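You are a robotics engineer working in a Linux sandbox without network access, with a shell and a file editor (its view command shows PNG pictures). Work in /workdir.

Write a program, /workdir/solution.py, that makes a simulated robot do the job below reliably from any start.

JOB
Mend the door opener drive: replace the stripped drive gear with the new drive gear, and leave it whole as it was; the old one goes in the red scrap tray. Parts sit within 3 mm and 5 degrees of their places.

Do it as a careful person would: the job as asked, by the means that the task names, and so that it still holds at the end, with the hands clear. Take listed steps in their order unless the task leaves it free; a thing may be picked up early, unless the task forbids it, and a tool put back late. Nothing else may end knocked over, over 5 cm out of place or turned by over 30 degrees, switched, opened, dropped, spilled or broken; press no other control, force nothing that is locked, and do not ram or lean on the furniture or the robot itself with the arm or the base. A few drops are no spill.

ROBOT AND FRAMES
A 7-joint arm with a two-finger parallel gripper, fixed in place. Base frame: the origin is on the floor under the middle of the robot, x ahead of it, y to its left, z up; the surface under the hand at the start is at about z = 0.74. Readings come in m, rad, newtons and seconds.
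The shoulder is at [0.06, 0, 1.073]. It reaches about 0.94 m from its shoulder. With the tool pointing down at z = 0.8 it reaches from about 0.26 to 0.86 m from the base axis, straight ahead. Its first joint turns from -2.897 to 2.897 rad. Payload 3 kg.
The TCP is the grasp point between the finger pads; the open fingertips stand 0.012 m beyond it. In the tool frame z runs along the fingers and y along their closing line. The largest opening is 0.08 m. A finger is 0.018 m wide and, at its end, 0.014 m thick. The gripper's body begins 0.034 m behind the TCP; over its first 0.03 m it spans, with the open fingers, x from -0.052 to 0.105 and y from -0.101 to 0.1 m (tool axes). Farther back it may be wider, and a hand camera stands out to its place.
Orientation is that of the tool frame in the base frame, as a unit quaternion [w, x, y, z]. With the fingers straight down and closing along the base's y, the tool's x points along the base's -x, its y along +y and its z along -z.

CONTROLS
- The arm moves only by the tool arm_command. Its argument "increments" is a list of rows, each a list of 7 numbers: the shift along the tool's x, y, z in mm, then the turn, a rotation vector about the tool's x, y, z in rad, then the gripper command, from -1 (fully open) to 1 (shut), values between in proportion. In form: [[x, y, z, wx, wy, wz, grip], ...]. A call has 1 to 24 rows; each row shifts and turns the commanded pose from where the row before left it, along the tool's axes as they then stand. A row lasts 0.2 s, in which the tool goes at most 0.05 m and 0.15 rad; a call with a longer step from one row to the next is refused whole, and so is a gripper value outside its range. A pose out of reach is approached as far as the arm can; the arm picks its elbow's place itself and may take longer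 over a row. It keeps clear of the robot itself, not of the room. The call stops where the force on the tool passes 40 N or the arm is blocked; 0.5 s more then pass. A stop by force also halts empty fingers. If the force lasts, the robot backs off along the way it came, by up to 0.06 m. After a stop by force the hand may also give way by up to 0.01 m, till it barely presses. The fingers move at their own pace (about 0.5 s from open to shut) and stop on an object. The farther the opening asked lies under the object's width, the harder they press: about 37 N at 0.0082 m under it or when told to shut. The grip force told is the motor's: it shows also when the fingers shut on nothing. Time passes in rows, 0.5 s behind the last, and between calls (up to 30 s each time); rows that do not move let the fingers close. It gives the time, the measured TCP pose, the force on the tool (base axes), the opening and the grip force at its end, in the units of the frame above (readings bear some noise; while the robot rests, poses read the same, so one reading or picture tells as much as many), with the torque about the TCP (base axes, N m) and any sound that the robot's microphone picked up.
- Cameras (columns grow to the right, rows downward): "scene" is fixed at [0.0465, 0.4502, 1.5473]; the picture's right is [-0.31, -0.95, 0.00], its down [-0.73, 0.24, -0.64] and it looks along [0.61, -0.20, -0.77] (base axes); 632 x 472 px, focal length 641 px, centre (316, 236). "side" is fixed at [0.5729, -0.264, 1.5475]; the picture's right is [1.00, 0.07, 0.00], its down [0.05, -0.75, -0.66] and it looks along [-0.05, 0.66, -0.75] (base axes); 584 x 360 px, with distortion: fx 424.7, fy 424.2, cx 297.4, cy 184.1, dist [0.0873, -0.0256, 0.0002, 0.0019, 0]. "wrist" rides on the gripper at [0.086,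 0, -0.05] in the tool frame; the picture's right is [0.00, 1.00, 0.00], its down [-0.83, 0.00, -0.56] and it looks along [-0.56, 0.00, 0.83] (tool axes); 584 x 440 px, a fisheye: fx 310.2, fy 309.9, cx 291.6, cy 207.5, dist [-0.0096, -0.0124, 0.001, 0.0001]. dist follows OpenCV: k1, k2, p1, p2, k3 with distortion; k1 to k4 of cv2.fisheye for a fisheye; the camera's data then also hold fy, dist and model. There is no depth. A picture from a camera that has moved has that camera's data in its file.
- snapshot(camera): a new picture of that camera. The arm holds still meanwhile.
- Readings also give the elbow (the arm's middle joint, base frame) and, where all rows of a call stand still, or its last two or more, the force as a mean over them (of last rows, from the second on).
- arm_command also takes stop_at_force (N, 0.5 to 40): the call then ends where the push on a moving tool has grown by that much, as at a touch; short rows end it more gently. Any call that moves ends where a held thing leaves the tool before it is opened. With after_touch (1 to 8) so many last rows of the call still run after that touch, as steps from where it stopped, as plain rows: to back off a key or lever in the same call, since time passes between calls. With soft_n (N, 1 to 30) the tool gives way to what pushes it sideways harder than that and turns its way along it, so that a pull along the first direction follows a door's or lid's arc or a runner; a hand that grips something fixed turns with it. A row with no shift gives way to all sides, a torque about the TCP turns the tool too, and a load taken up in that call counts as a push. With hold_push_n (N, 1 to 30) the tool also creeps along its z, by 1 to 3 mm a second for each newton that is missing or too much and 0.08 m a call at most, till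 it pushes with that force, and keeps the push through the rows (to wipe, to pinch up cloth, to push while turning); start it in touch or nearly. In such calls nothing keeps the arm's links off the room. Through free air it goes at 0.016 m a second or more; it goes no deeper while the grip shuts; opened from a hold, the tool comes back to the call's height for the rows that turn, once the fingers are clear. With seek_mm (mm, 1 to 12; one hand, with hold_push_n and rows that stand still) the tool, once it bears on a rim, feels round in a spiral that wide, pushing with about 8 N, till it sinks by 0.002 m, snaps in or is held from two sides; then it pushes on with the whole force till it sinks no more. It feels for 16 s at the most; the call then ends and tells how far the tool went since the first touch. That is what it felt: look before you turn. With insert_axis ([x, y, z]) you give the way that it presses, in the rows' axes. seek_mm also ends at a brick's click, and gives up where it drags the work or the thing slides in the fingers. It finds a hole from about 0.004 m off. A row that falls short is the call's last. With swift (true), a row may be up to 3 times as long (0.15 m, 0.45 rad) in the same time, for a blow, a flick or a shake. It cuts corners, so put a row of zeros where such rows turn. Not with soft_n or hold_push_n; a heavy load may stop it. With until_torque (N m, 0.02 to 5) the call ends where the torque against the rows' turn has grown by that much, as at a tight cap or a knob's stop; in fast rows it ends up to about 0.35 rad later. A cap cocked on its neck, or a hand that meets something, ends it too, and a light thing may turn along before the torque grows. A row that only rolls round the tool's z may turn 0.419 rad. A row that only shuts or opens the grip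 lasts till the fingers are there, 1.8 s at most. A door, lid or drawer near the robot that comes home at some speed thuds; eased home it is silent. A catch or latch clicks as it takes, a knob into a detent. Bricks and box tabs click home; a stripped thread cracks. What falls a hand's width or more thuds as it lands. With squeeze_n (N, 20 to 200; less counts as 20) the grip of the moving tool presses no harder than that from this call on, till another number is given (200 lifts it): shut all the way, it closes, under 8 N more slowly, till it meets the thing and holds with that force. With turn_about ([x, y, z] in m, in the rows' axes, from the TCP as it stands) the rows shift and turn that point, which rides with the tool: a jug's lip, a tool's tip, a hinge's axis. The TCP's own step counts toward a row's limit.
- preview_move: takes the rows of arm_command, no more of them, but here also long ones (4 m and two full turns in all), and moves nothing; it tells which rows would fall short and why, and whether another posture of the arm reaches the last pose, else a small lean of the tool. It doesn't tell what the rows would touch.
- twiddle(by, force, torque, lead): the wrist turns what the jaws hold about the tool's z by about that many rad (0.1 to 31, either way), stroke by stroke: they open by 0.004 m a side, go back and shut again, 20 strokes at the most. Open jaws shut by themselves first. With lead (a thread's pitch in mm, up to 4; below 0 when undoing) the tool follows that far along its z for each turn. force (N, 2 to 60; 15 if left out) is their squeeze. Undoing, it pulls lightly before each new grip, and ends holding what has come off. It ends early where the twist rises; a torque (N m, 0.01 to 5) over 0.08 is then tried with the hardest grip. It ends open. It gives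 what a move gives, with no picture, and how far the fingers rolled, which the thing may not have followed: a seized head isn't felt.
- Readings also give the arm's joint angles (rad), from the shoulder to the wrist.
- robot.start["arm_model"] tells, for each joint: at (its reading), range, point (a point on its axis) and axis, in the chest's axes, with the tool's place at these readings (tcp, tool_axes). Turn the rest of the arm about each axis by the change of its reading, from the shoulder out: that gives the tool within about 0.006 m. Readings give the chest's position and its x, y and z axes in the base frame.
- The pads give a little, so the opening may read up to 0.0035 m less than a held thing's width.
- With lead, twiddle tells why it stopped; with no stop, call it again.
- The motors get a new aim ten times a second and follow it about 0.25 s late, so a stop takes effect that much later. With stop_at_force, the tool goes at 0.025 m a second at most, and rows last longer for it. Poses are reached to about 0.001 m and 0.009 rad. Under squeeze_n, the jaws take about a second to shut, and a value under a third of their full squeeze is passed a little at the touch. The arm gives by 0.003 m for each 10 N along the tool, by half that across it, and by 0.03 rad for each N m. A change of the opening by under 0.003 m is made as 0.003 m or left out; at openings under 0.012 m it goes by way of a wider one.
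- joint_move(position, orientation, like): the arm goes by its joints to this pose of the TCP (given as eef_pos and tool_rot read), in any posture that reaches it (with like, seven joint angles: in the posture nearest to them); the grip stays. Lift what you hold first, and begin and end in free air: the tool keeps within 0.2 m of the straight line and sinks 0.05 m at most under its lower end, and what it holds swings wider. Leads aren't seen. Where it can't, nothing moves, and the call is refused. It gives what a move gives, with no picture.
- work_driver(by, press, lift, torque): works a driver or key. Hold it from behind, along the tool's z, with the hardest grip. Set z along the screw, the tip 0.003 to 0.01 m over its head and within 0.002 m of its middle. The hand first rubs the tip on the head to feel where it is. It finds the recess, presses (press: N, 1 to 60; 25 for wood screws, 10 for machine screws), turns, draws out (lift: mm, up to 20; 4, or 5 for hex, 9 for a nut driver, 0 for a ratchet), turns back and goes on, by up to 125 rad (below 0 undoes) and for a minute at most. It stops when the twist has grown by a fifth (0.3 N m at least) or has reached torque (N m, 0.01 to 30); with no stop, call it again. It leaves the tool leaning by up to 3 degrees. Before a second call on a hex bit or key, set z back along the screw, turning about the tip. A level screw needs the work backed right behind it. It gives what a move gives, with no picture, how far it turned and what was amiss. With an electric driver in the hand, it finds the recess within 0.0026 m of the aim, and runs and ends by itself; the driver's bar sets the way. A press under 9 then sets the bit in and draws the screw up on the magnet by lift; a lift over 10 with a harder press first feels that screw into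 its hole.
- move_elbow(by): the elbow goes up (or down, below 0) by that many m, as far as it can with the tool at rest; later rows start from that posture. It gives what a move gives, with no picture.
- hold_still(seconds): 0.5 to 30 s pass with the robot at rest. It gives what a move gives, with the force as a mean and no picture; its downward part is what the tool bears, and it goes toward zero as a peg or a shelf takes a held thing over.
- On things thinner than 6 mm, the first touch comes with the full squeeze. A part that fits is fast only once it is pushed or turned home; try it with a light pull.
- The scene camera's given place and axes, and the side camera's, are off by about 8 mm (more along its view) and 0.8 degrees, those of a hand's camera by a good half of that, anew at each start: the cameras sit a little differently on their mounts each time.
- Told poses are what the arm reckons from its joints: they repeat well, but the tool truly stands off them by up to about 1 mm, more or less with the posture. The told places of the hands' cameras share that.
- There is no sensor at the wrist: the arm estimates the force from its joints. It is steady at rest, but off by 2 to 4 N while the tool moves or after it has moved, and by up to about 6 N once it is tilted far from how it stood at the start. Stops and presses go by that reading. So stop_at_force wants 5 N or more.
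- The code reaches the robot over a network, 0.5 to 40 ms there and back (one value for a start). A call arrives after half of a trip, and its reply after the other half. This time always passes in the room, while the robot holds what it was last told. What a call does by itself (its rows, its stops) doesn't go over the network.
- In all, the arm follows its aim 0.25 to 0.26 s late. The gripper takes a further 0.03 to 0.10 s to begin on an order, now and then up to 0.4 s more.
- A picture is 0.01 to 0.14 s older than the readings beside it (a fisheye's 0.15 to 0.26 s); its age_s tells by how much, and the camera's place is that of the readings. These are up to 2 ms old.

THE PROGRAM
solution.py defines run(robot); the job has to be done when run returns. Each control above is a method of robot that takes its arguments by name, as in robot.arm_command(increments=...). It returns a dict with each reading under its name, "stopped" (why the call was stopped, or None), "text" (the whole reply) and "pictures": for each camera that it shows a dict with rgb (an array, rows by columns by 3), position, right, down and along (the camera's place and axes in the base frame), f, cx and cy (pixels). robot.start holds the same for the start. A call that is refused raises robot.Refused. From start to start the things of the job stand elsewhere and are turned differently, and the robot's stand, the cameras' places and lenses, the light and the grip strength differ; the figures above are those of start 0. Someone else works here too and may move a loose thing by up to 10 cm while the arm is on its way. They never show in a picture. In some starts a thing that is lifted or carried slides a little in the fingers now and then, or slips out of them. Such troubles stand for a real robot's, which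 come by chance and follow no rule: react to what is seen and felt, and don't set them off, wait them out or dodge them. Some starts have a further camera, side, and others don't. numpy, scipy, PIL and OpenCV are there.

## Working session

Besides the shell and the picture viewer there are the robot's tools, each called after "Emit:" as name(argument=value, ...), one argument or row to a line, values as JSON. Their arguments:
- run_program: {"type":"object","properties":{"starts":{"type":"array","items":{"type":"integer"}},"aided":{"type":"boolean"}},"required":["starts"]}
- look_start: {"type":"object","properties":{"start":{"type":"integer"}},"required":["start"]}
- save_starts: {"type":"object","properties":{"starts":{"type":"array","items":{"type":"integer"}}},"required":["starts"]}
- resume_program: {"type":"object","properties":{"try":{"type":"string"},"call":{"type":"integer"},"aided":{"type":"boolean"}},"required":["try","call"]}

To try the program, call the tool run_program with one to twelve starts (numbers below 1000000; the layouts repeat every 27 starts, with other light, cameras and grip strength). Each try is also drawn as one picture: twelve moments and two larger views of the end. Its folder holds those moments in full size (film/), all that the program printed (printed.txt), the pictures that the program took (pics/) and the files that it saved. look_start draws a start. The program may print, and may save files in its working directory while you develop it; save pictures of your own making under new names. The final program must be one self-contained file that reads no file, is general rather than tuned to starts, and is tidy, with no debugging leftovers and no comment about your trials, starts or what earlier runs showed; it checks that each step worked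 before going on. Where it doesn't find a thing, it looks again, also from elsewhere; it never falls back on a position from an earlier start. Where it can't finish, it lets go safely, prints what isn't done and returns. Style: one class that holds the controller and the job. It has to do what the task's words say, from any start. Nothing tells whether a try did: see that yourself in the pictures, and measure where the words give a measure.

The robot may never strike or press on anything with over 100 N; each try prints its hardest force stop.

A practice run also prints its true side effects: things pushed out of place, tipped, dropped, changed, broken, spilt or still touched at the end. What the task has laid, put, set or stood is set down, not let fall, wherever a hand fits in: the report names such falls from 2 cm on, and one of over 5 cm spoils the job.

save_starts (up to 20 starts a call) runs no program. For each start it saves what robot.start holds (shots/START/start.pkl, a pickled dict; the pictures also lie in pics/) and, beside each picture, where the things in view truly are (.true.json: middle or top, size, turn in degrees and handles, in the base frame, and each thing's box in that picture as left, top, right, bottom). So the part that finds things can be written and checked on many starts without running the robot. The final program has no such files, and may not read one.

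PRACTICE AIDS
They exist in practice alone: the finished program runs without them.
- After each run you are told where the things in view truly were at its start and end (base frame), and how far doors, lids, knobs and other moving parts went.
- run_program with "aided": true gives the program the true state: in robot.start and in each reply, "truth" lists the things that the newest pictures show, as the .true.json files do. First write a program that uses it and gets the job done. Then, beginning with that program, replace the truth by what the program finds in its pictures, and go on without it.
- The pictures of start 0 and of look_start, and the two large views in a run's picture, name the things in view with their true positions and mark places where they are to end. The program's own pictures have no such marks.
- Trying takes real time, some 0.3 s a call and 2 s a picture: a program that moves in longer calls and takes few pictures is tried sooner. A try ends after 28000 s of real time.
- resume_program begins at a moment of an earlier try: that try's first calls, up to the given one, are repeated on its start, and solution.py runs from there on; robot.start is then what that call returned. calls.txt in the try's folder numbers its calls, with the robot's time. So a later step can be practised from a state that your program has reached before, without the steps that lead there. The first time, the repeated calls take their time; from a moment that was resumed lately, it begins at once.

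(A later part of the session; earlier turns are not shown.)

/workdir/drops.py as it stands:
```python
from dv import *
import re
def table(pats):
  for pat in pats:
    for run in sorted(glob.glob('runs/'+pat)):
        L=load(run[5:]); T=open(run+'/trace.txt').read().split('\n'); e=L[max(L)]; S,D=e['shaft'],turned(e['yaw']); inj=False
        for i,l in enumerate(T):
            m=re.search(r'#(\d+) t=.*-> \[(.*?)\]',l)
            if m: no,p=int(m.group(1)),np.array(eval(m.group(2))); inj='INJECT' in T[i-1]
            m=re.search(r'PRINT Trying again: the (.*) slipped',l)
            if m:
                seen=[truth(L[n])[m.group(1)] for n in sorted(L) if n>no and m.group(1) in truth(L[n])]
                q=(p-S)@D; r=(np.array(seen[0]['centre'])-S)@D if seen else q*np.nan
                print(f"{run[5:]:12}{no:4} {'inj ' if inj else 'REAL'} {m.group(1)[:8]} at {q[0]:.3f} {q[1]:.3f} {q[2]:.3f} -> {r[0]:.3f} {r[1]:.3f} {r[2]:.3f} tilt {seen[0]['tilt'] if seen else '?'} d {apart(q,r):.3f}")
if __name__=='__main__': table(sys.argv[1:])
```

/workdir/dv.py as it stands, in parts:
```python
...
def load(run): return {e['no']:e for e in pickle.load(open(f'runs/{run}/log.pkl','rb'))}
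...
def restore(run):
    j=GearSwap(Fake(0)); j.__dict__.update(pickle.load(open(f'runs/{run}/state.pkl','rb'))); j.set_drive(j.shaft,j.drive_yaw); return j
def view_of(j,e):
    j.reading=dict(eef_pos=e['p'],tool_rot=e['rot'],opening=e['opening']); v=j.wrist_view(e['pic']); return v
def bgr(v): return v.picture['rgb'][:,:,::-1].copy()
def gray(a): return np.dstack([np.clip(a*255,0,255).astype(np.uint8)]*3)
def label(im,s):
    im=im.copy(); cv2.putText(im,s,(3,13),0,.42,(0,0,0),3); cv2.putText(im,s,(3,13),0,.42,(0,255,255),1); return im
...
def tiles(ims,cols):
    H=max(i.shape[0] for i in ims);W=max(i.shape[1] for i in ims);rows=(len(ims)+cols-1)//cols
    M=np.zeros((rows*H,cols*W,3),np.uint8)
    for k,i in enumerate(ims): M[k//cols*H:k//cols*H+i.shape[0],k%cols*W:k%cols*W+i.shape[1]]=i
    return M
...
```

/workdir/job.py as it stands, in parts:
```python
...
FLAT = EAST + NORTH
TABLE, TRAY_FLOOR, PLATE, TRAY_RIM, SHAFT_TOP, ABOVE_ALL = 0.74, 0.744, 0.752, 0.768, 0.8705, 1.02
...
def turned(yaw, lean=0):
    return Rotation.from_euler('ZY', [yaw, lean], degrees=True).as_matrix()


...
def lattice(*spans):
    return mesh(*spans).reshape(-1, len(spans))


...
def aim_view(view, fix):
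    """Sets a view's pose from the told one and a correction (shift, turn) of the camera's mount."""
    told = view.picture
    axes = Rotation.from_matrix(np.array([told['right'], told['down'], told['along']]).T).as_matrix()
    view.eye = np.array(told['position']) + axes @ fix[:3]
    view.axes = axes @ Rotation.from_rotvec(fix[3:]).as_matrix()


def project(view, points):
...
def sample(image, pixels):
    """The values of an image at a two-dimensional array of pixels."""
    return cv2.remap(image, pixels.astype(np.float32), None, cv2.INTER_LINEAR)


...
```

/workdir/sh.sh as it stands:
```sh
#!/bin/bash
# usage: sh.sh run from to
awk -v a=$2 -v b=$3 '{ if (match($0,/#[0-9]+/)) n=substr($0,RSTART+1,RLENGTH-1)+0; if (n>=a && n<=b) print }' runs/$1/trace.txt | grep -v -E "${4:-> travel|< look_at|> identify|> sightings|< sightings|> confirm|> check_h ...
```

Emit:
run_program(
  starts=[27,28,30,31,32,33,34,36],
  aided=true,
)

```text
start 27: the program ran to its end; ended at 566 s after 239 calls; force stops 0; side effects: og worn was dropped, not set down; picture: runs/019_start27/film.png
truly, at the start (base frame, m): new drive gear middle [0.52, 0.56, 0.756], turned 30.0 degrees; shaft collar middle [0.495, 0.325, 0.831], turned -45.0 degrees; limit gear middle [0.495, 0.325, 0.849], turned -45.0 degrees; retainer cap middle [0.495, 0.325, 0.869], turned -45.0 degrees; stripped drive gear middle [0.495, 0.325, 0.806], turned -135.0 degrees; red scrap tray top [0.688, 0.13, 0.744], turned -54.0 degrees
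truly, at the end (base frame, m): new drive gear middle [0.52, 0.56, 0.756], turned 30.0 degrees; shaft collar middle [0.418, 0.543, 0.748], turned -45.0 degrees; limit gear middle [0.475, 0.485, 0.75], turned -45.0 degrees; retainer cap middle [0.358, 0.487, 0.748], turned 95.0 degrees; stripped drive gear middle [0.21, -0.077, 0.062], turned 8.0 degrees; red scrap tray top [0.688, 0.13, 0.744], turned -54.0 degrees; scrap tray middle [0.688, 0.13, 0.754], turned -54.0 degrees
Stopped: the stripped drive gear is lost. Not done: scrap th

start 28: the program ran to its end; ended at 592 s after 316 calls; force stops 0; side effects: none; picture: runs/019_start28/film.png
truly, at the start (base frame, m): new drive gear middle [0.425, 0.734, 0.756], turned -157.0 degrees; shaft collar middle [0.53, 0.502, 0.831], turned -45.0 degrees; limit gear middle [0.53, 0.502, 0.849], turned -45.0 degrees; retainer cap middle [0.53, 0.502, 0.869], turned -45.0 degrees; stripped drive gear middle [0.53, 0.502, 0.806], turned -135.0 degrees; red scrap tray top [0.731, 0.228, 0.744], turned -23.0 degrees
truly, at the end (base frame, m): new drive gear middle [0.531, 0.502, 0.806], turned -134.0 degrees; shaft collar middle [0.531, 0.502, 0.831], turned 174.0 degrees; limit gear middle [0.531, 0.502, 0.849], turned 105.0 degrees; retainer cap middle [0.502, 0.555, 0.76], turned -75.0 degrees; stripped drive gear middle [0.725, 0.233, 0.76], turned -131.0 degrees; red scrap tray top [0.731, 0.228, 0.744], turned -23.0 degrees; leaflet middle [0.774, 0.637, 0.873], turned -44.0 degrees
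Stopped: the retainer cap is lost. Not done: fit the retaine

start 30: the program ran to its end; ended at 660 s after 330 calls; force stops 0; side effects: none; picture: runs/019_start30/film.png
truly, at the start (base frame, m): new drive gear middle [0.493, 0.526, 0.756], turned 101.0 degrees; shaft collar middle [0.672, 0.431, 0.831], turned -45.0 degrees; limit gear middle [0.672, 0.431, 0.849], turned -45.0 degrees; retainer cap middle [0.672, 0.431, 0.869], turned -45.0 degrees; stripped drive gear middle [0.672, 0.431, 0.806], turned -135.0 degrees; red scrap tray top [0.798, 0.185, 0.744], turned -42.0 degrees
truly, at the end (base frame, m): new drive gear middle [0.672, 0.431, 0.806], turned -136.0 degrees; shaft collar middle [0.672, 0.431, 0.831], turned -2.0 degrees; limit gear middle [0.672, 0.432, 0.849], turned 26.0 degrees; retainer cap middle [0.672, 0.431, 0.869], turned -63.0 degrees; stripped drive gear middle [0.797, 0.182, 0.76], turned -75.0 degrees; red scrap tray top [0.798, 0.185, 0.744], turned -42.0 degrees; leaflet middle [0.831, 0.595, 0.873], turned -32.0 degrees; scrap tray middle [0.798, 0.185, 0.754], turned -42.0 degrees
The drive is mended and the stripped gear is in the scrap tr

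start 31: the program ran to its end; ended at 449 s after 229 calls; force stops 0; side effects: none; picture: runs/019_start31/film.png
truly, at the start (base frame, m): new drive gear middle [0.388, 0.424, 0.756], turned -67.0 degrees; shaft collar middle [0.495, 0.467, 0.831], turned -45.0 degrees; limit gear middle [0.495, 0.467, 0.849], turned -45.0 degrees; retainer cap middle [0.495, 0.467, 0.869], turned -45.0 degrees; stripped drive gear middle [0.495, 0.467, 0.806], turned -135.0 degrees; red scrap tray top [0.635, 0.2, 0.744], turned -35.0 degrees
truly, at the end (base frame, m): new drive gear middle [0.495, 0.467, 0.806], turned -136.0 degrees; shaft collar middle [0.495, 0.467, 0.831], turned -1.0 degrees; limit gear middle [0.495, 0.467, 0.849], turned -45.0 degrees; retainer cap middle [0.495, 0.467, 0.869], turned -44.0 degrees; stripped drive gear middle [0.636, 0.198, 0.76], turned 167.0 degrees; red scrap tray top [0.635, 0.2, 0.744], turned -35.0 degrees; leaflet middle [0.753, 0.565, 0.873], turned -38.0 degrees; scrap tray middle [0.635, 0.2, 0.754], turned -35.0 degrees
The drive is mended and the stripped gear is in the scrap tr

start 32: the program ran to its end; ended at 43 s after 24 calls; force stops 0; side effects: none; picture: runs/019_start32/film.png
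truly, at the start (base frame, m): new drive gear middle [0.304, 0.499, 0.756], turned -146.0 degrees; shaft collar middle [0.46, 0.361, 0.831], turned -45.0 degrees; limit gear middle [0.46, 0.361, 0.849], turned -45.0 degrees; retainer cap middle [0.46, 0.361, 0.869], turned -45.0 degrees; stripped drive gear middle [0.46, 0.361, 0.806], turned -135.0 degrees; red scrap tray top [0.617, 0.104, 0.744], turned -73.0 degrees
truly, at the end (base frame, m): new drive gear middle [0.304, 0.499, 0.756], turned -146.0 degrees; shaft collar middle [0.46, 0.361, 0.831], turned -45.0 degrees; limit gear middle [0.46, 0.361, 0.849], turned -45.0 degrees; retainer cap middle [0.46, 0.361, 0.869], turned -45.0 degrees; stripped drive gear middle [0.46, 0.361, 0.806], turned -135.0 degrees; red scrap tray top [0.617, 0.104, 0.744], turned -73.0 degrees
Stopped: the drive was not found. Not done: take off the ret

start 33: the program ran to its end; ended at 445 s after 195 calls; force stops 0; side effects: og worn on the floor; og worn was dropped, not set down; picture: runs/019_start33/film.png
truly, at the start (base frame, m): new drive gear middle [0.467, 0.543, 0.756], turned 115.0 degrees; shaft collar middle [0.601, 0.431, 0.831], turned -45.0 degrees; limit gear middle [0.601, 0.431, 0.849], turned -45.0 degrees; retainer cap middle [0.601, 0.431, 0.869], turned -45.0 degrees; stripped drive gear middle [0.601, 0.431, 0.806], turned -135.0 degrees; red scrap tray top [0.802, 0.212, 0.744], turned -40.0 degrees
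truly, at the end (base frame, m): new drive gear middle [0.467, 0.543, 0.756], turned 115.0 degrees; shaft collar middle [0.423, 0.637, 0.748], turned -45.0 degrees; limit gear middle [0.501, 0.648, 0.75], turned -45.0 degrees; retainer cap middle [0.57, 0.603, 0.748], turned -45.0 degrees; stripped drive gear middle [0.255, 0.251, 0.021], turned -110.0 degrees; red scrap tray top [0.802, 0.212, 0.744], turned -40.0 degrees; leaflet middle [0.737, 0.672, 0.873], turned -61.0 degrees; gear grease can middle [0.509, 1.004, 0.77], turned -37.0 degrees
Stopped: the stripped drive gear is lost. Not done: scrap th

start 34: the program ran to its end; ended at 470 s after 243 calls; force stops 0; side effects: none; picture: runs/019_start34/film.png
truly, at the start (base frame, m): new drive gear middle [0.421, 0.633, 0.756], turned -67.0 degrees; shaft collar middle [0.495, 0.467, 0.831], turned -45.0 degrees; limit gear middle [0.495, 0.467, 0.849], turned -45.0 degrees; retainer cap middle [0.495, 0.467, 0.869], turned -45.0 degrees; stripped drive gear middle [0.495, 0.467, 0.806], turned -135.0 degrees; red scrap tray top [0.659, 0.213, 0.744], turned -38.0 degrees
truly, at the end (base frame, m): new drive gear middle [0.495, 0.467, 0.806], turned -136.0 degrees; shaft collar middle [0.495, 0.466, 0.831], turned -45.0 degrees; limit gear middle [0.495, 0.467, 0.849], turned -79.0 degrees; retainer cap middle [0.495, 0.467, 0.869], turned -120.0 degrees; stripped drive gear middle [0.66, 0.212, 0.76], turned -153.0 degrees; red scrap tray top [0.659, 0.213, 0.744], turned -38.0 degrees; leaflet middle [0.767, 0.564, 0.873], turned -52.0 degrees; scrap tray middle [0.659, 0.213, 0.754], turned -38.0 degrees
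The drive is mended and the stripped gear is in the scrap tr

start 36: the program ran to its end; ended at 2009 s after 649 calls; force stops 0; side effects: none; picture: runs/019_start36/film.png
truly, at the start (base frame, m): new drive gear middle [0.398, 0.523, 0.756], turned 147.0 degrees; shaft collar middle [0.495, 0.325, 0.831], turned -45.0 degrees; limit gear middle [0.495, 0.325, 0.849], turned -45.0 degrees; retainer cap middle [0.495, 0.325, 0.869], turned -45.0 degrees; stripped drive gear middle [0.495, 0.325, 0.806], turned -135.0 degrees; red scrap tray top [0.675, 0.051, 0.744], turned -15.0 degrees
truly, at the end (base frame, m): new drive gear middle [0.495, 0.325, 0.806], turned -136.0 degrees; limit gear middle [0.495, 0.325, 0.849], turned -45.0 degrees; retainer cap middle [0.431, 0.41, 0.751], turned 118.0 degrees; stripped drive gear middle [0.678, 0.051, 0.76], turned -119.0 degrees; red scrap tray top [0.675, 0.051, 0.744], turned -15.0 degrees; leaflet middle [0.713, 0.53, 0.873], turned -39.0 degrees; gear grease can middle [0.403, 0.898, 0.77], turned -37.0 degrees
Stopped: the retainer cap is lost. Not done: fit the retaine
```

```bash
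cd /workdir && python tr.py '019*' | cut -c1-1100; python drops.py '019_start2*' '019_start3[013-6]'; W=170 ./sh.sh 019_start32 0 30 'travel|< look_at|snap' | head -70
```

```text
019_start27  0.61) 
  set_aside:retainer@29 DROP [37: cap slipped] find insp+@44(0.387 0.454 L90 740 0.85) stand_up insp+@64(0.357 0.488 L0 740 1.05) 
  scrap:stripped@90 DROP [100: old slipped] find insp-x23 [238: Stopped: the old is lost. Not done: scrap th] cpu 82
019_start28  0.51) 
  mount:new@81 restage DROP [91: new slipped] find insp+@98(0.410 0.737 L0 740 0.55) restage 
  mount:shaft@134 DROP [143: collar slipped] find insp+@150(0.412 0.621 L0 740 1.05) DROP [157: collar slipped] find insp+@164(0.367 0.650 L0 740 1.03) 
  mount:limit@178 DROP [188: limit slipped] find insp+@197(0.418 0.550 L0 740 0.67) 
  mount:retainer@215 [217: cap is not where it was.] find insp+@224(0.419 0.659 L0 740 0.97) DROP [231: cap slipped] find insp+@238(0.503 0.554 L0 752 1.02) restage make_room [238: hand did not fit round the cap.] find insp+@245(0.503 0.554 L0 752 1.01) restage make_room [245: hand did not fit round the cap.] find insp+@252(0.503 0.555 L0 752 1.01) restage make_room [252: hand did not fit round the cap.] find insp+@259(0.503 0.555 L0 752 1.00) restage make_room [259: hand did not fit round the cap.] find insp+@266(0.503 0.555 L0 752 1.02) restage make_room [266: hand did not fit round the cap.] find insp+@273(0.503 0.555 L0 752 1.03) restage make_room [273: hand did not fit round the cap.] find insp+@280(0.503 0.555 L0 752 1.01) restage make_room [280: hand did not fit round the cap.] find insp+@287(0.503 0.555 L0 752 1.00) restage make_room [287: hand did not fit round the cap.] find insp+@294(0.503 0.555 L0 752 1.02) restage make_room [294: hand did not fit round the cap.] find insp+@301(0.503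 0.555 L0 752 1.03) restage make_room [301: hand did not fit round the cap.] find insp+@30
019_start30  0.71) 
  set_aside:retainer@28 [36: cap slipped] find insp+@43(0.559 0.502 L180 740 0.94) stand_up [46: cap is not where it was.] find insp+@53(0.608 0.563 L180 740 0.95) stand_up insp+@68(0.508 0.632 L90 740 0.77) stand_up 
  set_aside:limit@80 DROP [87: limit slipped] find insp+@94(0.608 0.541 L0 740 0.65) 
  set_aside:shaft@94 DROP [101: collar slipped] find insp+@108(0.593 0.516 L0 740 0.95) 
  mount:new@126 restage DROP [153: new slipped] find insp+@160(0.575 0.558 L0 740 0.71) 
  mount:shaft@180 restage make_room [182: limit is not where it was.] [189: fingers did not close on the collar.] find insp+@196(0.593 0.516 L0 740 0.90) 
  mount:limit@213 find insp+@222(0.628 0.545 L0 740 0.59) restage DROP [233: limit slipped] find insp+@240(0.571 0.559 L0 740 0.64) 
  mount:retainer@257 DROP [264: cap slipped] find insp+@271(0.497 0.678 L180 740 0.98) stand_up insp+@288(0.490 0.624 L90 740 0.76) stand_up [300: cap is not where it was.] find insp+@307(0.496 0.627 L0 740 0.94) [329: DONE] cpu 56
019_start31  0.65) 
  set_aside:shaft@54 DROP [63: collar slipped] find insp+@70(0.364 0.508 L90 740 0.78) stand_up insp+@88(0.319 0.527 L90 740 0.79) stand_up insp+@104(0.321 0.524 L0 740 1.07) 
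  scrap:stripped@104 DROP [112: old slipped] find insp+@119(0.457 0.344 L0 740 0.49) 
  mount:new@136 restage DROP [145: new slipped] find insp+@152(0.295 0.601 L0 740 0.62) 
  mount:retainer@206 [228: DONE] cpu 32
019_start32 [23: Stopped: the drive was not found. Not done: take off the ret] cpu 2
019_start33  0.72) 
  set_aside:shaft@55 DROP 
  scrap:stripped@71 DROP [79: old slipped] find insp-x18 [194: Stopped: the old is lost. Not done: scrap th] cpu 65
019_start34  0.69) 
  set_aside:retainer@29 DROP DROP [36: cap slipped] find insp+@43(0.467 0.650 L180 740 0.96) stand_up insp+@58(0.328 0.729 L180 740 1.00) stand_up insp+@78(0.316 0.740 L90 740 0.74) stand_up insp+@96(0.321 0.726 L0 740 0.97) 
  set_aside:limit@96 DROP [104: limit slipped] find insp+@111(0.544 0.618 L0 740 0.67) 
  set_aside:shaft@111 DROP [119: collar slipped] find 
  scrap:stripped@136 DROP [144: old slipped] find insp+@151(0.447 0.356 L0 740 0.47) 
  mount:retainer@222 [242: DONE] cpu 35
019_start36  0.59) 
  set_aside:retainer@29 DROP [39: cap slipped] find insp+@46(0.383 0.394 L180 740 0.99) stand_up insp+@61(0.312 0.617 L90 740 0.76) stand_up DROP [68: cap slipped] find insp+@75(0.324 0.616 L90 740 0.78) stand_up 
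  set_aside:limit@87 DROP [96: limit slipped] find 
  scrap:stripped@126 DROP [133: old slipped] find LOOSE insp+@140(0.472 0.237 L11 741 0.55) [149: fingers did not close on the old.] find LOOSE insp+@156(0.473 0.237 L13 741 0.56) [168: fingers did not close on the old.] find LOOSE insp+@175(0.472 0.235 L11 741 0.54) 
  mount:new@197 restage DROP [221: new slipped] find insp+@228(0.175 0.468 L0 740 0.59) 
  mount:shaft@250 [252: collar is not where it was.] find insp+@259(0.346 0.469 L0 740 1.05) 
  mount:retainer@289 [316: cap does not go down the shaft.] [345: cap does not go down the shaft.] [374: cap does not go down the shaft.] [403: cap does not go down the shaft.] [433: cap does not go down the shaft.] [462: cap does not go down the shaft.] [491: cap does not go down the shaft.] [520: cap does not go down the shaft.] [549: cap does not go down the shaft.] [579: cap does not go down the shaft.] [611: cap does not go down the shaft.] [617: cap is not where it was.] find insp+@624(0.426 0.478 L180 740 1.01) stand_up insp+@640(0.371 0.513 L90 740 0.77) stand_up [648: cap slipped] [648: Stopped: the cap is lost. Not done: fit the retaine] cpu 61
019_start27   37 inj  retainer at -0.176 0.017 0.795 -> -0.169 0.007 0.752 tilt 90 d 0.012
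019_start27  100 inj  stripped at 0.005 -0.023 0.922 -> 0.086 -0.486 0.062 tilt 0 d 0.470
019_start28   91 inj  new driv at -0.266 0.069 0.809 -> -0.251 0.083 0.756 tilt 0 d 0.021
019_start28  143 inj  shaft co at -0.132 0.002 0.838 -> -0.168 0.002 0.748 tilt 0 d 0.036
019_start28  157 inj  shaft co at -0.060 -0.000 0.875 -> 0.001 -0.000 0.898 tilt 180 d 0.061
019_start28  188 inj  limit ge at -0.022 -0.008 0.911 -> -0.113 -0.046 0.750 tilt 0 d 0.099
019_start28  231 inj  retainer at -0.050 0.009 0.893 -> -0.057 0.018 0.760 tilt 0 d 0.012
019_start30   36 REAL retainer at -0.137 0.026 0.831 -> -0.129 -0.030 0.748 tilt 180 d 0.057
019_start30   87 inj  limit ge at -0.152 0.030 0.807 -> -0.122 0.033 0.750 tilt 0 d 0.030
019_start30  101 inj  shaft co at -0.042 0.007 0.901 -> -0.115 0.004 0.748 tilt 0 d 0.073
019_start30  153 inj  new driv at -0.148 0.012 0.813 -> -0.157 0.020 0.756 tilt 0 d 0.012
019_start30  233 inj  limit ge at -0.166 0.012 0.813 -> -0.161 0.018 0.750 tilt 0 d 0.008
019_start30  264 inj  retainer at -0.285 0.005 0.792 -> -0.297 0.049 0.748 tilt 180 d 0.046
019_start31   63 inj  shaft co at -0.128 -0.061 0.796 -> -0.115 -0.064 0.751 tilt 90 d 0.014
019_start31  112 inj  stripped at 0.227 -0.104 0.839 -> 0.058 -0.113 0.756 tilt 0 d 0.169
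019_start31  145 inj  new driv at -0.267 -0.036 0.809 -> -0.238 -0.046 0.756 tilt 0 d 0.031
019_start33   79 inj  stripped at 0.037 -0.100 0.866 -> -0.117 -0.372 0.021 tilt 138 d 0.312
019_start34   36 inj  retainer at -0.103 0.119 0.805 -> -0.150 0.108 0.748 tilt 180 d 0.047
019_start34  104 inj  limit ge at -0.044 0.050 0.868 -> -0.072 0.141 0.750 tilt 0 d 0.095
019_start34  119 inj  shaft co at -0.025 -0.004 0.907 -> 0.000 -0.001 0.831 tilt 0 d 0.025
019_start34  144 inj  stripped at 0.070 -0.107 0.861 -> 0.044 -0.113 0.756 tilt 0 d 0.027
019_start36   39 inj  retainer at -0.159 -0.014 0.794 -> -0.126 -0.031 0.748 tilt 180 d 0.038
019_start36   68 inj  retainer at -0.336 0.080 0.795 -> -0.317 0.088 0.752 tilt 90 d 0.021
019_start36   96 inj  limit ge at -0.000 -0.000 0.878 -> 0.001 -0.001 0.849 tilt 0 d 0.001
019_start36  133 inj  stripped at 0.015 -0.046 0.920 -> 0.047 -0.082 0.764 tilt 14 d 0.048
019_start36  221 inj  new driv at -0.043 0.011 0.920 -> -0.326 -0.127 0.756 tilt 0 d 0.315
019_start36  648 REAL retainer at -0.212 0.047 0.796 -> nan nan nan tilt ? d nan
> survey()
> find_drive()
> look_at([0.4551 0.36   0.87  ], 0.3)
#1 t=4 17r  -> [0.4636, 0.3682, 1.0887] F[-0.3, -0.7, 0.4] o0.0799  
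fit P([0.4587 0.353  0.861 ] lean 0 brg 0 sup 0.861 sc 1.02)
fit P([0.4646 0.3577 0.79  ] lean 0 brg 0 sup 0.790 sc 0.13)
fit P([0.4423 0.5298 0.861 ] lean 0 brg 0 sup 0.861 sc 0.04)
fit P([0.4478 0.53   0.79  ] lean 0 brg 0 sup 0.790 sc -0.10)
fit P([0.8798 0.1239 0.861 ] lean 0 brg 0 sup 0.861 sc 0.15)
fit P([0.8758 0.1212 0.79  ] lean 0 brg 0 sup 0.790 sc -0.11)
> look_at([0.4587 0.353  0.752 ], 0.38)
#3 t=6 7r  -> [0.457, 0.3515, 1.0525] F[-0.4, 0.7, -1.4] o0.0799  
fit P([0.4581 0.352  0.861 ] lean 0 brg 0 sup 0.861 sc 0.88)
fit P([0.4581 0.3524 0.79  ] lean 0 brg 0 sup 0.790 sc -0.00)
> look_at([0.491 0.561 0.87 ], 0.3)
#5 t=9 12r  -> [0.4667, 0.5288, 1.0923] F[0.8, -0.5, -0.5] o0.0799  
fit P([0.485  0.5783 0.861 ] lean 0 brg 0 sup 0.861 sc 0.75)
fit P([0.4834 0.5791 0.79  ] lean 0 brg 0 sup 0.790 sc -0.06)
fit P([0.4443 0.56   0.861 ] lean 0 brg 0 sup 0.861 sc 0.01)
fit P([0.4388 0.5647 0.79  ] lean 0 brg 0 sup 0.790 sc -0.09)
fit P([0.5208 0.5295 0.861 ] lean 0 brg 0 sup 0.861 sc 0.05)
fit P([0.5265 0.5324 0.79  ] lean 0 brg 0 sup 0.790 sc -0.06)
fit P([0.5881 0.4376 0.861 ] lean 0 brg 0 sup 0.861 sc 0.15)
fit P([0.5939 0.4409 0.79  ] lean 0 brg 0 sup 0.790 sc -0.08)
> look_at([0.4461 0.357  0.87  ], 0.3)
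#7 t=12 11r  -> [0.4547, 0.3645, 1.0886] F[-0.4, 1.2, 0.5] o0.0799  
fit P([0.4579 0.3527 0.861 ] lean 0 brg 0 sup 0.861 sc 0.99)
fit P([0.4594 0.3528 0.79  ] lean 0 brg 0 sup 0.790 sc 0.04)
> look_at([0.4551 0.582  0.87  ], 0.3)
#9 t=15 12r  -> [0.4326, 0.5483, 1.0925] F[1.2, -2.2, -0.1] o0.0799  
fit P([0.4816 0.5802 0.861 ] lean 0 brg 0 sup 0.861 sc 0.73)
fit P([0.4832 0.5804 0.79  ] lean 0 brg 0 sup 0.790 sc -0.06)
fit P([0.4305 0.5679 0.861 ] lean 0 brg 0 sup 0.861 sc 0.03)
fit P([0.426  0.5632 0.79  ] lean 0 brg 0 sup 0.790 sc -0.03)
fit P([0.5175 0.5319 0.861 ] lean 0 brg 0 sup 0.861 sc 0.04)
fit P([0.5231 0.5324 0.79  ] lean 0 brg 0 sup 0.790 sc -0.07)
fit P([0.5775 0.4414 0.861 ] lean 0 brg 0 sup 0.861 sc 0.11)
fit P([0.5815 0.4472 0.79  ] lean 0 brg 0 sup 0.790 sc -0.10)
> look_at([0.5798 0.3    0.752 ], 0.3)
#11 t=19 15r  -> [0.5905, 0.3066, 1.0517] F[0.4, 0.0, -0.5] o0.0799  
fit P([0.4608 0.3518 0.861 ] lean 0 brg 0 sup 0.861 sc 0.93)
fit P([0.4609 0.3513 0.79  ] lean 0 brg 0 sup 0.790 sc -0.08)
fit P([0.4953 0.564  0.861 ] lean 0 brg 0 sup 0.861 sc 0.37)
fit P([0.4979 0.5651 0.79  ] lean 0 brg 0 sup 0.790 sc -0.09)
fit P([0.4701 0.5127 0.861 ] lean 0 brg 0 sup 0.861 sc 0.09)
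fit P([0.4721 0.5174 0.79  ] lean 0 brg 0 sup 0.790 sc -0.02)
fit P([0.532  0.5031 0.861 ] lean 0 brg 0 sup 0.861 sc -0.05)
fit P([0.5372 0.5025 0.79  ] lean 0 brg 0 sup 0.790 sc -0.04)
fit P([0.6149 0.3889 0.861 ] lean 0 brg 0 sup 0.861 sc 0.29)
fit P([0.6136 0.3916 0.79  ] lean 0 brg 0 sup 0.790 sc -0.15)
> look_at([0.6602 0.     0.752 ], 0.3)
#13 t=23 16r  -> [0.6707, -0.001, 1.0525] F[0.0, 0.5, 0.5] o0.0799  
fit P([ 0.7551 -0.4058  0.861 ] lean 0 brg 0 sup 0.861 sc 0.17)
fit P([ 0.7498 -0.4077  0.79  ] lean 0 brg 0 sup 0.790 sc -0.05)
fit P([ 0.7428 -0.3699  0.861 ] lean 0 brg 0 sup 0.861 sc 0.15)
fit P([ 0.7483 -0.3722  0.79  ] lean 0 brg 0 sup 0.790 sc -0.12)
fit P([0.6316 0.3189 0.861 ] lean 0 brg 0 sup 0.861 sc 0.20)
fit P([0.6276 0.313  0.79  ] lean 0 brg 0 sup 0.790 sc -0.12)
> look_at([0.3602 0.5196 0.752 ], 0.3)
#15 t=28 24r  -> [0.3641, 0.529, 1.0523] F[-0.2, 0.3, -0.3] o0.0799  
#16 t=29 2r  -> [0.3646, 0.5287, 1.0525] F[-0.2, 0.5, -0.4] o0.0799  
fit P([0.4584 0.3576 0.861 ] lean 0 brg 0 sup 0.861 sc 0.93)
fit P([0.4596 0.356  0.79  ] lean 0 brg 0 sup 0.790 sc 0.02)
fit P([0.4169 0.5636 0.861 ] lean 0 brg 0 sup 0.861 sc 0.02)
fit P([0.418  0.5602 0.79  ] lean 0 brg 0 sup 0.790 sc -0.04)
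fit P([0.5621 0.4386 0.861 ] lean 0 brg 0 sup 0.861 sc 0.06)
fit P([0.5658 0.4433 0.79  ] lean 0 brg 0 sup 0.790 sc -0.13)
> look_at([ 0.5798 -0.3     0.752 ], 0.3)
#18 t=35 24r  -> [0.534, -0.1048, 1.0542] F[0.7, 0.4, -0.1] o0.0799  
#19 t=37 10r  -> [0.5873, -0.306, 1.0541] F[0.9, 0.3, -0.5] o0.0799  
```

```bash
cd /workdir && cat > o13.py <<'E'
from dv import *
L=load('019_start32'); j=restore('019_start32'); j.held=None; j.fix=np.zeros(6)
ims=[]
for n in sorted(L)[:2]:
    v=view_of(j,L[n]); ims+=[label(bgr(v),str(n)),label(gray(v.colours['wood']),'wood'),label(gray(v.colours['grey']),'grey'),]
cv2.imwrite('v/a.png',cv2.resize(tiles(ims,3),None,fx=.75,fy=.75,interpolation=cv2.INTER_AREA))
E
python o13.py
```

```text
(no output)
```

View /workdir/v/a.png

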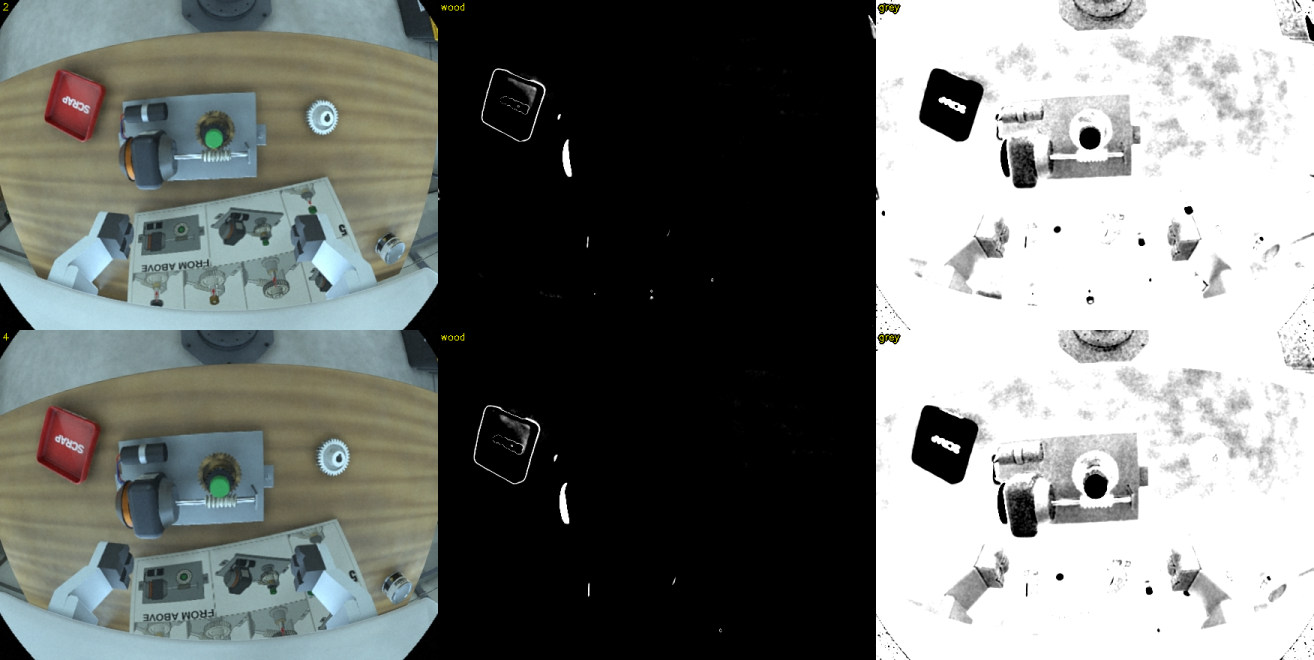

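Emit:
save_starts(
  starts=[40,41,42,43,44,45,46,47,48,49,50,51,52,53,54,55,56,57,58,59],
)

```text
shots/40: start.pkl, pics/000_scene.true.json, pics/000_wrist.true.json, pics/000_side.true.json
shots/41: start.pkl, pics/000_scene.true.json, pics/000_wrist.true.json, pics/000_side.true.json
shots/42: start.pkl, pics/000_scene.true.json, pics/000_wrist.true.json, pics/000_side.true.json
shots/43: start.pkl, pics/000_scene.true.json, pics/000_wrist.true.json, pics/000_side.true.json
shots/44: start.pkl, pics/000_scene.true.json, pics/000_wrist.true.json, pics/000_side.true.json
shots/45: start.pkl, pics/000_scene.true.json, pics/000_wrist.true.json, pics/000_side.true.json
shots/46: start.pkl, pics/000_scene.true.json, pics/000_wrist.true.json, pics/000_side.true.json
shots/47: start.pkl, pics/000_scene.true.json, pics/000_wrist.true.json, pics/000_side.true.json
shots/48: start.pkl, pics/000_scene.true.json, pics/000_wrist.true.json, pics/000_side.true.json
shots/49: start.pkl, pics/000_scene.true.json, pics/000_wrist.true.json, pics/000_side.true.json
shots/50: start.pkl, pics/000_scene.true.json, pics/000_wrist.true.json, pics/000_side.true.json
shots/51: start.pkl, pics/000_scene.true.json, pics/000_wrist.true.json, pics/000_side.true.json
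shots/52: start.pkl, pics/000_scene.true.json, pics/000_wrist.true.json, pics/000_side.true.json
shots/53: start.pkl, pics/000_scene.true.json, pics/000_wrist.true.json, pics/000_side.true.json
shots/54: start.pkl, pics/000_scene.true.json, pics/000_wrist.true.json, pics/000_side.true.json
shots/55: start.pkl, pics/000_scene.true.json, pics/000_wrist.true.json, pics/000_side.true.json
shots/56: start.pkl, pics/000_scene.true.json, pics/000_wrist.true.json, pics/000_side.true.json
shots/57: start.pkl, pics/000_scene.true.json, pics/000_wrist.true.json, pics/000_side.true.json
shots/58: start.pkl, pics/000_scene.true.json, pics/000_wrist.true.json, pics/000_side.true.json
shots/59: start.pkl, pics/000_scene.true.json, pics/000_wrist.true.json, pics/000_side.true.json
```

Emit:
save_starts(
  starts=[60,61,62,63,64,65,66,67,68,69,70,71,72,73,74,75,76,77,78,79],
)

```text
shots/60: start.pkl, pics/000_scene.true.json, pics/000_wrist.true.json, pics/000_side.true.json
shots/61: start.pkl, pics/000_scene.true.json, pics/000_wrist.true.json, pics/000_side.true.json
shots/62: start.pkl, pics/000_scene.true.json, pics/000_wrist.true.json, pics/000_side.true.json
shots/63: start.pkl, pics/000_scene.true.json, pics/000_wrist.true.json, pics/000_side.true.json
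shots/64: start.pkl, pics/000_scene.true.json, pics/000_wrist.true.json, pics/000_side.true.json
shots/65: start.pkl, pics/000_scene.true.json, pics/000_wrist.true.json, pics/000_side.true.json
shots/66: start.pkl, pics/000_scene.true.json, pics/000_wrist.true.json, pics/000_side.true.json
shots/67: start.pkl, pics/000_scene.true.json, pics/000_wrist.true.json, pics/000_side.true.json
shots/68: start.pkl, pics/000_scene.true.json, pics/000_wrist.true.json, pics/000_side.true.json
shots/69: start.pkl, pics/000_scene.true.json, pics/000_wrist.true.json, pics/000_side.true.json
shots/70: start.pkl, pics/000_scene.true.json, pics/000_wrist.true.json, pics/000_side.true.json
shots/71: start.pkl, pics/000_scene.true.json, pics/000_wrist.true.json, pics/000_side.true.json
shots/72: start.pkl, pics/000_scene.true.json, pics/000_wrist.true.json, pics/000_side.true.json
shots/73: start.pkl, pics/000_scene.true.json, pics/000_wrist.true.json, pics/000_side.true.json
shots/74: start.pkl, pics/000_scene.true.json, pics/000_wrist.true.json, pics/000_side.true.json
shots/75: start.pkl, pics/000_scene.true.json, pics/000_wrist.true.json, pics/000_side.true.json
shots/76: start.pkl, pics/000_scene.true.json, pics/000_wrist.true.json, pics/000_side.true.json
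shots/77: start.pkl, pics/000_scene.true.json, pics/000_wrist.true.json, pics/000_side.true.json
shots/78: start.pkl, pics/000_scene.true.json, pics/000_wrist.true.json, pics/000_side.true.json
shots/79: start.pkl, pics/000_scene.true.json, pics/000_wrist.true.json, pics/000_side.true.json
```

Emit:
save_starts(
  starts=[80,81,82,83,84,85,86,87,88,89,90,91,92,93,94,95,96,97,98,99],
)

```text
shots/80: start.pkl, pics/000_scene.true.json, pics/000_wrist.true.json, pics/000_side.true.json
shots/81: start.pkl, pics/000_scene.true.json, pics/000_wrist.true.json, pics/000_side.true.json
shots/82: start.pkl, pics/000_scene.true.json, pics/000_wrist.true.json, pics/000_side.true.json
shots/83: start.pkl, pics/000_scene.true.json, pics/000_wrist.true.json, pics/000_side.true.json
shots/84: start.pkl, pics/000_scene.true.json, pics/000_wrist.true.json, pics/000_side.true.json
shots/85: start.pkl, pics/000_scene.true.json, pics/000_wrist.true.json, pics/000_side.true.json
shots/86: start.pkl, pics/000_scene.true.json, pics/000_wrist.true.json, pics/000_side.true.json
shots/87: start.pkl, pics/000_scene.true.json, pics/000_wrist.true.json, pics/000_side.true.json
shots/88: start.pkl, pics/000_scene.true.json, pics/000_wrist.true.json, pics/000_side.true.json
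shots/89: start.pkl, pics/000_scene.true.json, pics/000_wrist.true.json, pics/000_side.true.json
shots/90: start.pkl, pics/000_scene.true.json, pics/000_wrist.true.json, pics/000_side.true.json
shots/91: start.pkl, pics/000_scene.true.json, pics/000_wrist.true.json, pics/000_side.true.json
shots/92: start.pkl, pics/000_scene.true.json, pics/000_wrist.true.json, pics/000_side.true.json
shots/93: start.pkl, pics/000_scene.true.json, pics/000_wrist.true.json, pics/000_side.true.json
shots/94: start.pkl, pics/000_scene.true.json, pics/000_wrist.true.json, pics/000_side.true.json
shots/95: start.pkl, pics/000_scene.true.json, pics/000_wrist.true.json, pics/000_side.true.json
shots/96: start.pkl, pics/000_scene.true.json, pics/000_wrist.true.json, pics/000_side.true.json
shots/97: start.pkl, pics/000_scene.true.json, pics/000_wrist.true.json, pics/000_side.true.json
shots/98: start.pkl, pics/000_scene.true.json, pics/000_wrist.true.json, pics/000_side.true.json
shots/99: start.pkl, pics/000_scene.true.json, pics/000_wrist.true.json, pics/000_side.true.json
```

```bash
cd /workdir && cat > o17.py <<'E'
from dv import *
ims=[]
for k in range(100):
    s=pickle.load(open(f'shots/{k}/start.pkl','rb')); ims.append(label(cv2.resize(s['pictures']['wrist']['rgb'][:,:,::-1],(146,110),interpolation=cv2.INTER_AREA),str(k)))
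cv2.imwrite('v/a.png',tiles(ims,10))
E
python o17.py
```

```text
(no output)
```

View /workdir/v/a.png

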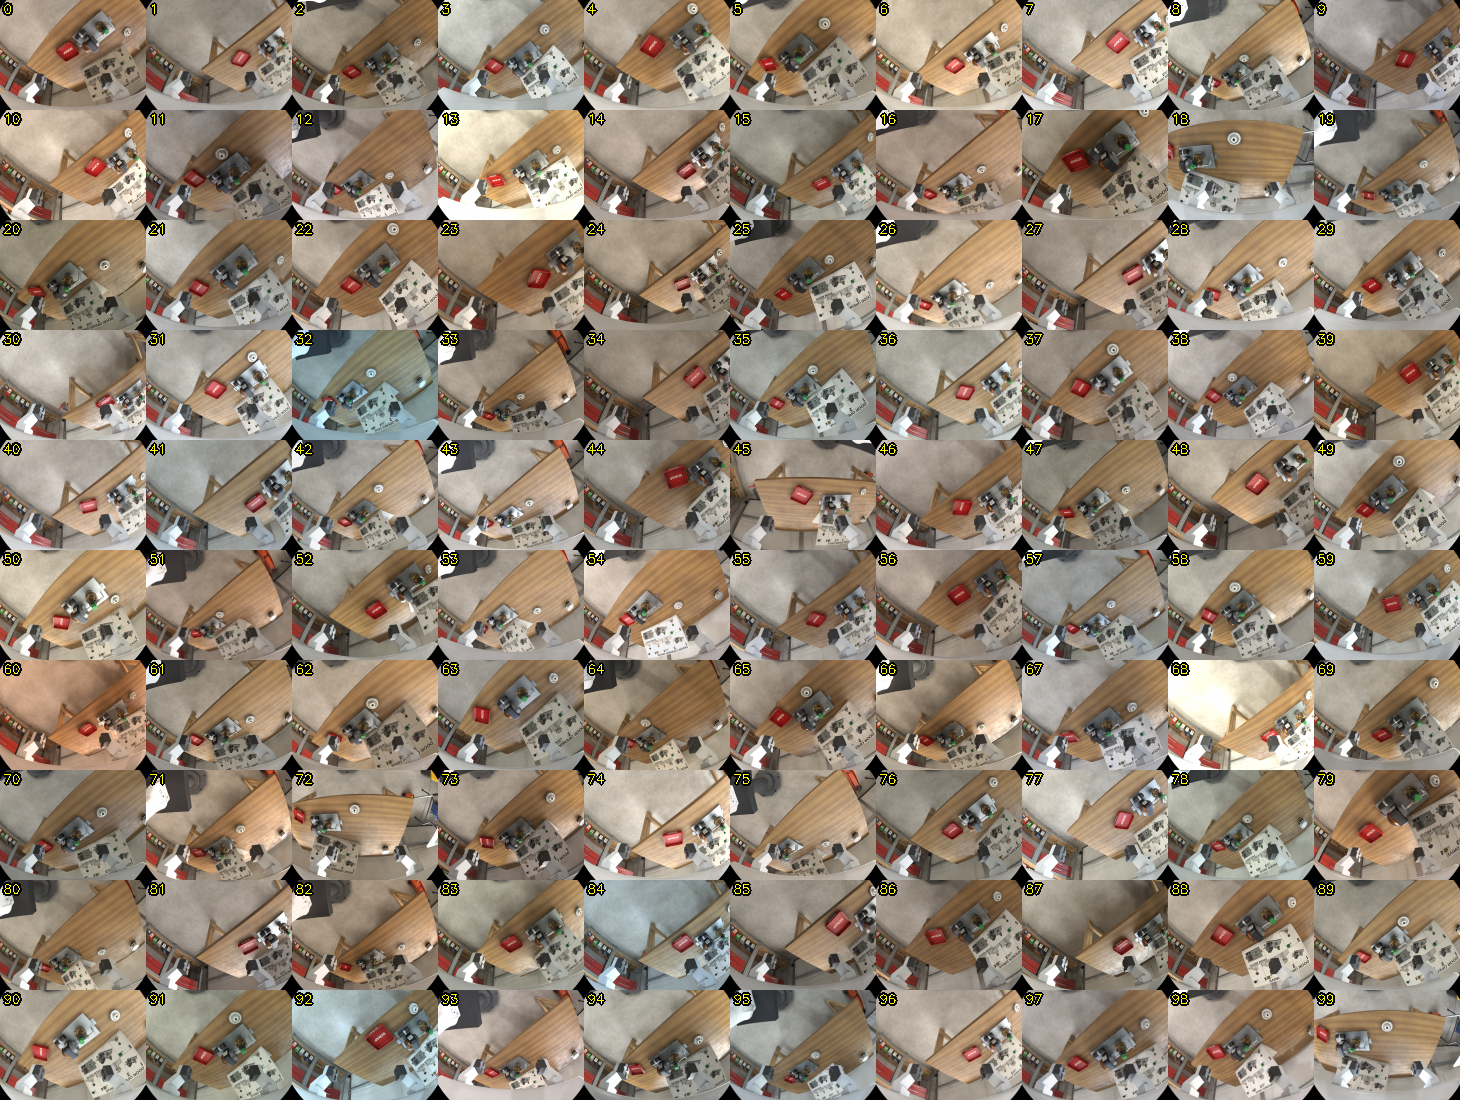

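```bash
cd /workdir && cat > o18.py <<'E'
from dv import *
import json
def chroma(px):
    l=np.log(px.astype(float)+4); return np.median(np.c_[l[:,0]-l[:,1],l[:,1]-l[:,2],l.mean(1)],0)
R={}
for cam in ('wrist','scene'):
  rows=[]
  for k in range(100):
    s=pickle.load(open(f'shots/{k}/start.pkl','rb')); p=s['pictures'][cam]; v=Record(picture=p); aim_view(v,np.zeros(6)); rgb=p['rgb']
    tr={t['name']:t for c in('scene','wrist','side') if glob.glob(f'shots/{k}/pics/000_{c}.true.json') for t in json.load(open(f'shots/{k}/pics/000_{c}.true.json'))['things']}
    c=tr['retainer cap']; S=np.array(c['centre'])*FLAT; D=turned(c['yaw'])
    pts=S+np.vstack([lattice((-.3,.15,.01),(-.15,-.08,.01),(TABLE,TABLE,1)),lattice((-.3,-.12,.01),(-.08,.08,.01),(TABLE,TABLE,1))])@D.T
    wood=chroma(sample(rgb,project(v,pts)[None])[0])
    H,W=rgb.shape[:2]; r,cc=np.indices((H,W)); inside=np.hypot(r-p['cy'],cc-p['cx'])<310
    band=chroma(rgb[-8:,W//2-150:W//2+150].reshape(-1,3)); allm=chroma(rgb[inside])
    l=np.log(rgb[inside].astype(float)+4); ok=(rgb[inside].max(1)<250)&(rgb[inside].min(1)>40); l=l[ok]; w=l[:,0]-l[:,2]
    lo,hi=np.percentile(w,[10,40]); sel=(w>lo)&(w<hi); cool=np.r_[np.median(l[sel,0]-l[sel,1]),np.median(l[sel,1]-l[sel,2]),0]
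    rows.append(np.r_[wood,band,allm,cool])
  A=np.array(rows); R[cam]=A; print(cam,'wood',A[:,:3].mean(0),A[:,:3].std(0),A[:,:3].min(0),A[:,:3].max(0))
  for name,i in (('band',3),('all',6),('cool',9)):
    d=A[:,:2]-A[:,i:i+2]; print(name,'ref mean',A[:,i:i+2].mean(0),'wood-ref',d.mean(0),d.std(0),d.min(0),d.max(0),abs(d-d.mean(0)).sum(1).argsort()[-5:])
for k in (0,13,32,60,68,79,84,92): print(k,R['wrist'][k].round(2))
print('per picture within runs (band):')
for run in ('017_start17','017_start35','019_start32','015_start13'):
    L=load(run); B=np.array([chroma(e['pic']['rgb'][-8:,142:442].reshape(-1,3)) for e in L.values()]); print(run,B[0],B.mean(0),B.std(0))
E
python o18.py
```

```text
wrist wood [0.2018 0.2914 4.4702] [0.0789 0.1053 0.9258] [0.     0.     1.3863] [0.4022 0.4581 5.1293]
band ref mean [0.0353 0.0598] wood-ref [0.1666 0.2316] [0.0754 0.1081] [-0.1116 -0.1243] [0.249  0.4058] [48 34 79 23 27]
all ref mean [0.0567 0.0924] wood-ref [0.1451 0.1989] [0.0704 0.1005] [-0.1246 -0.1607] [0.205  0.2992] [48 27 34 79 23]
cool ref mean [0.037  0.0697] wood-ref [0.1648 0.2217] [0.0716 0.1022] [-0.0898 -0.1281] [0.2325 0.3198] [48 27 34 79 23]
scene wood [0.2327 0.3448 4.6622] [0.0511 0.0731 0.3659] [0.     0.     1.3863] [0.3483 0.5046 5.0782]
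band ref mean [0.1389 0.2011] wood-ref [0.0938 0.1437] [0.0842 0.1177] [-0.1845 -0.271 ] [0.2069 0.3155] [ 8 94 73  4 77]
all ref mean [0.0577 0.0949] wood-ref [0.1751 0.2499] [0.0412 0.0621] [-0.0567 -0.0842] [0.2175 0.3181] [40 76 85  4 77]
cool ref mean [0.0353 0.0688] wood-ref [0.1974 0.276 ] [0.041  0.0621] [-0.0377 -0.0562] [0.2411 0.3542] [40 76 85  4 77]
0 [0.28 0.34 4.7  0.08 0.08 5.06 0.12 0.16 4.86 0.09 0.09 0.  ]
13 [0.25 0.41 4.88 0.   0.01 5.55 0.05 0.13 5.3  0.05 0.13 0.  ]
32 [ 0.01  0.19  4.78 -0.18 -0.06  5.12 -0.15  0.    4.91 -0.17 -0.04  0.  ]
60 [0.4  0.42 4.63 0.2  0.16 5.09 0.23 0.21 4.94 0.21 0.19 0.  ]
68 [0.2  0.3  5.06 0.   0.06 5.53 0.04 0.11 5.3  0.04 0.12 0.  ]
79 [0.   0.   1.39 0.09 0.1  5.1  0.11 0.12 4.87 0.08 0.1  0.  ]
84 [ 0.05  0.15  4.85 -0.08 -0.03  5.05 -0.07 -0.01  5.03 -0.08 -0.02  0.  ]
92 [ 0.11  0.29  4.56 -0.11 -0.02  5.24 -0.09 -0.    4.98 -0.11 -0.02  0.  ]
per picture within runs (band):
017_start17 [0.0649 0.0922 5.0709] [0.0636 0.0891 5.0734] [0.0235 0.0285 0.1336]
017_start35 [-0.0452  0.      5.2398] [-0.0237  0.0136  5.1774] [0.0146 0.0133 0.1303]
019_start32 [-0.1773 -0.0481  5.2955] [-0.1795 -0.055   5.2354] [0.0089 0.0144 0.0882]
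015_start13 [0.0164 0.0804 5.46  ] [0.0201 0.0608 5.4713] [0.0217 0.0379 0.0923]
```

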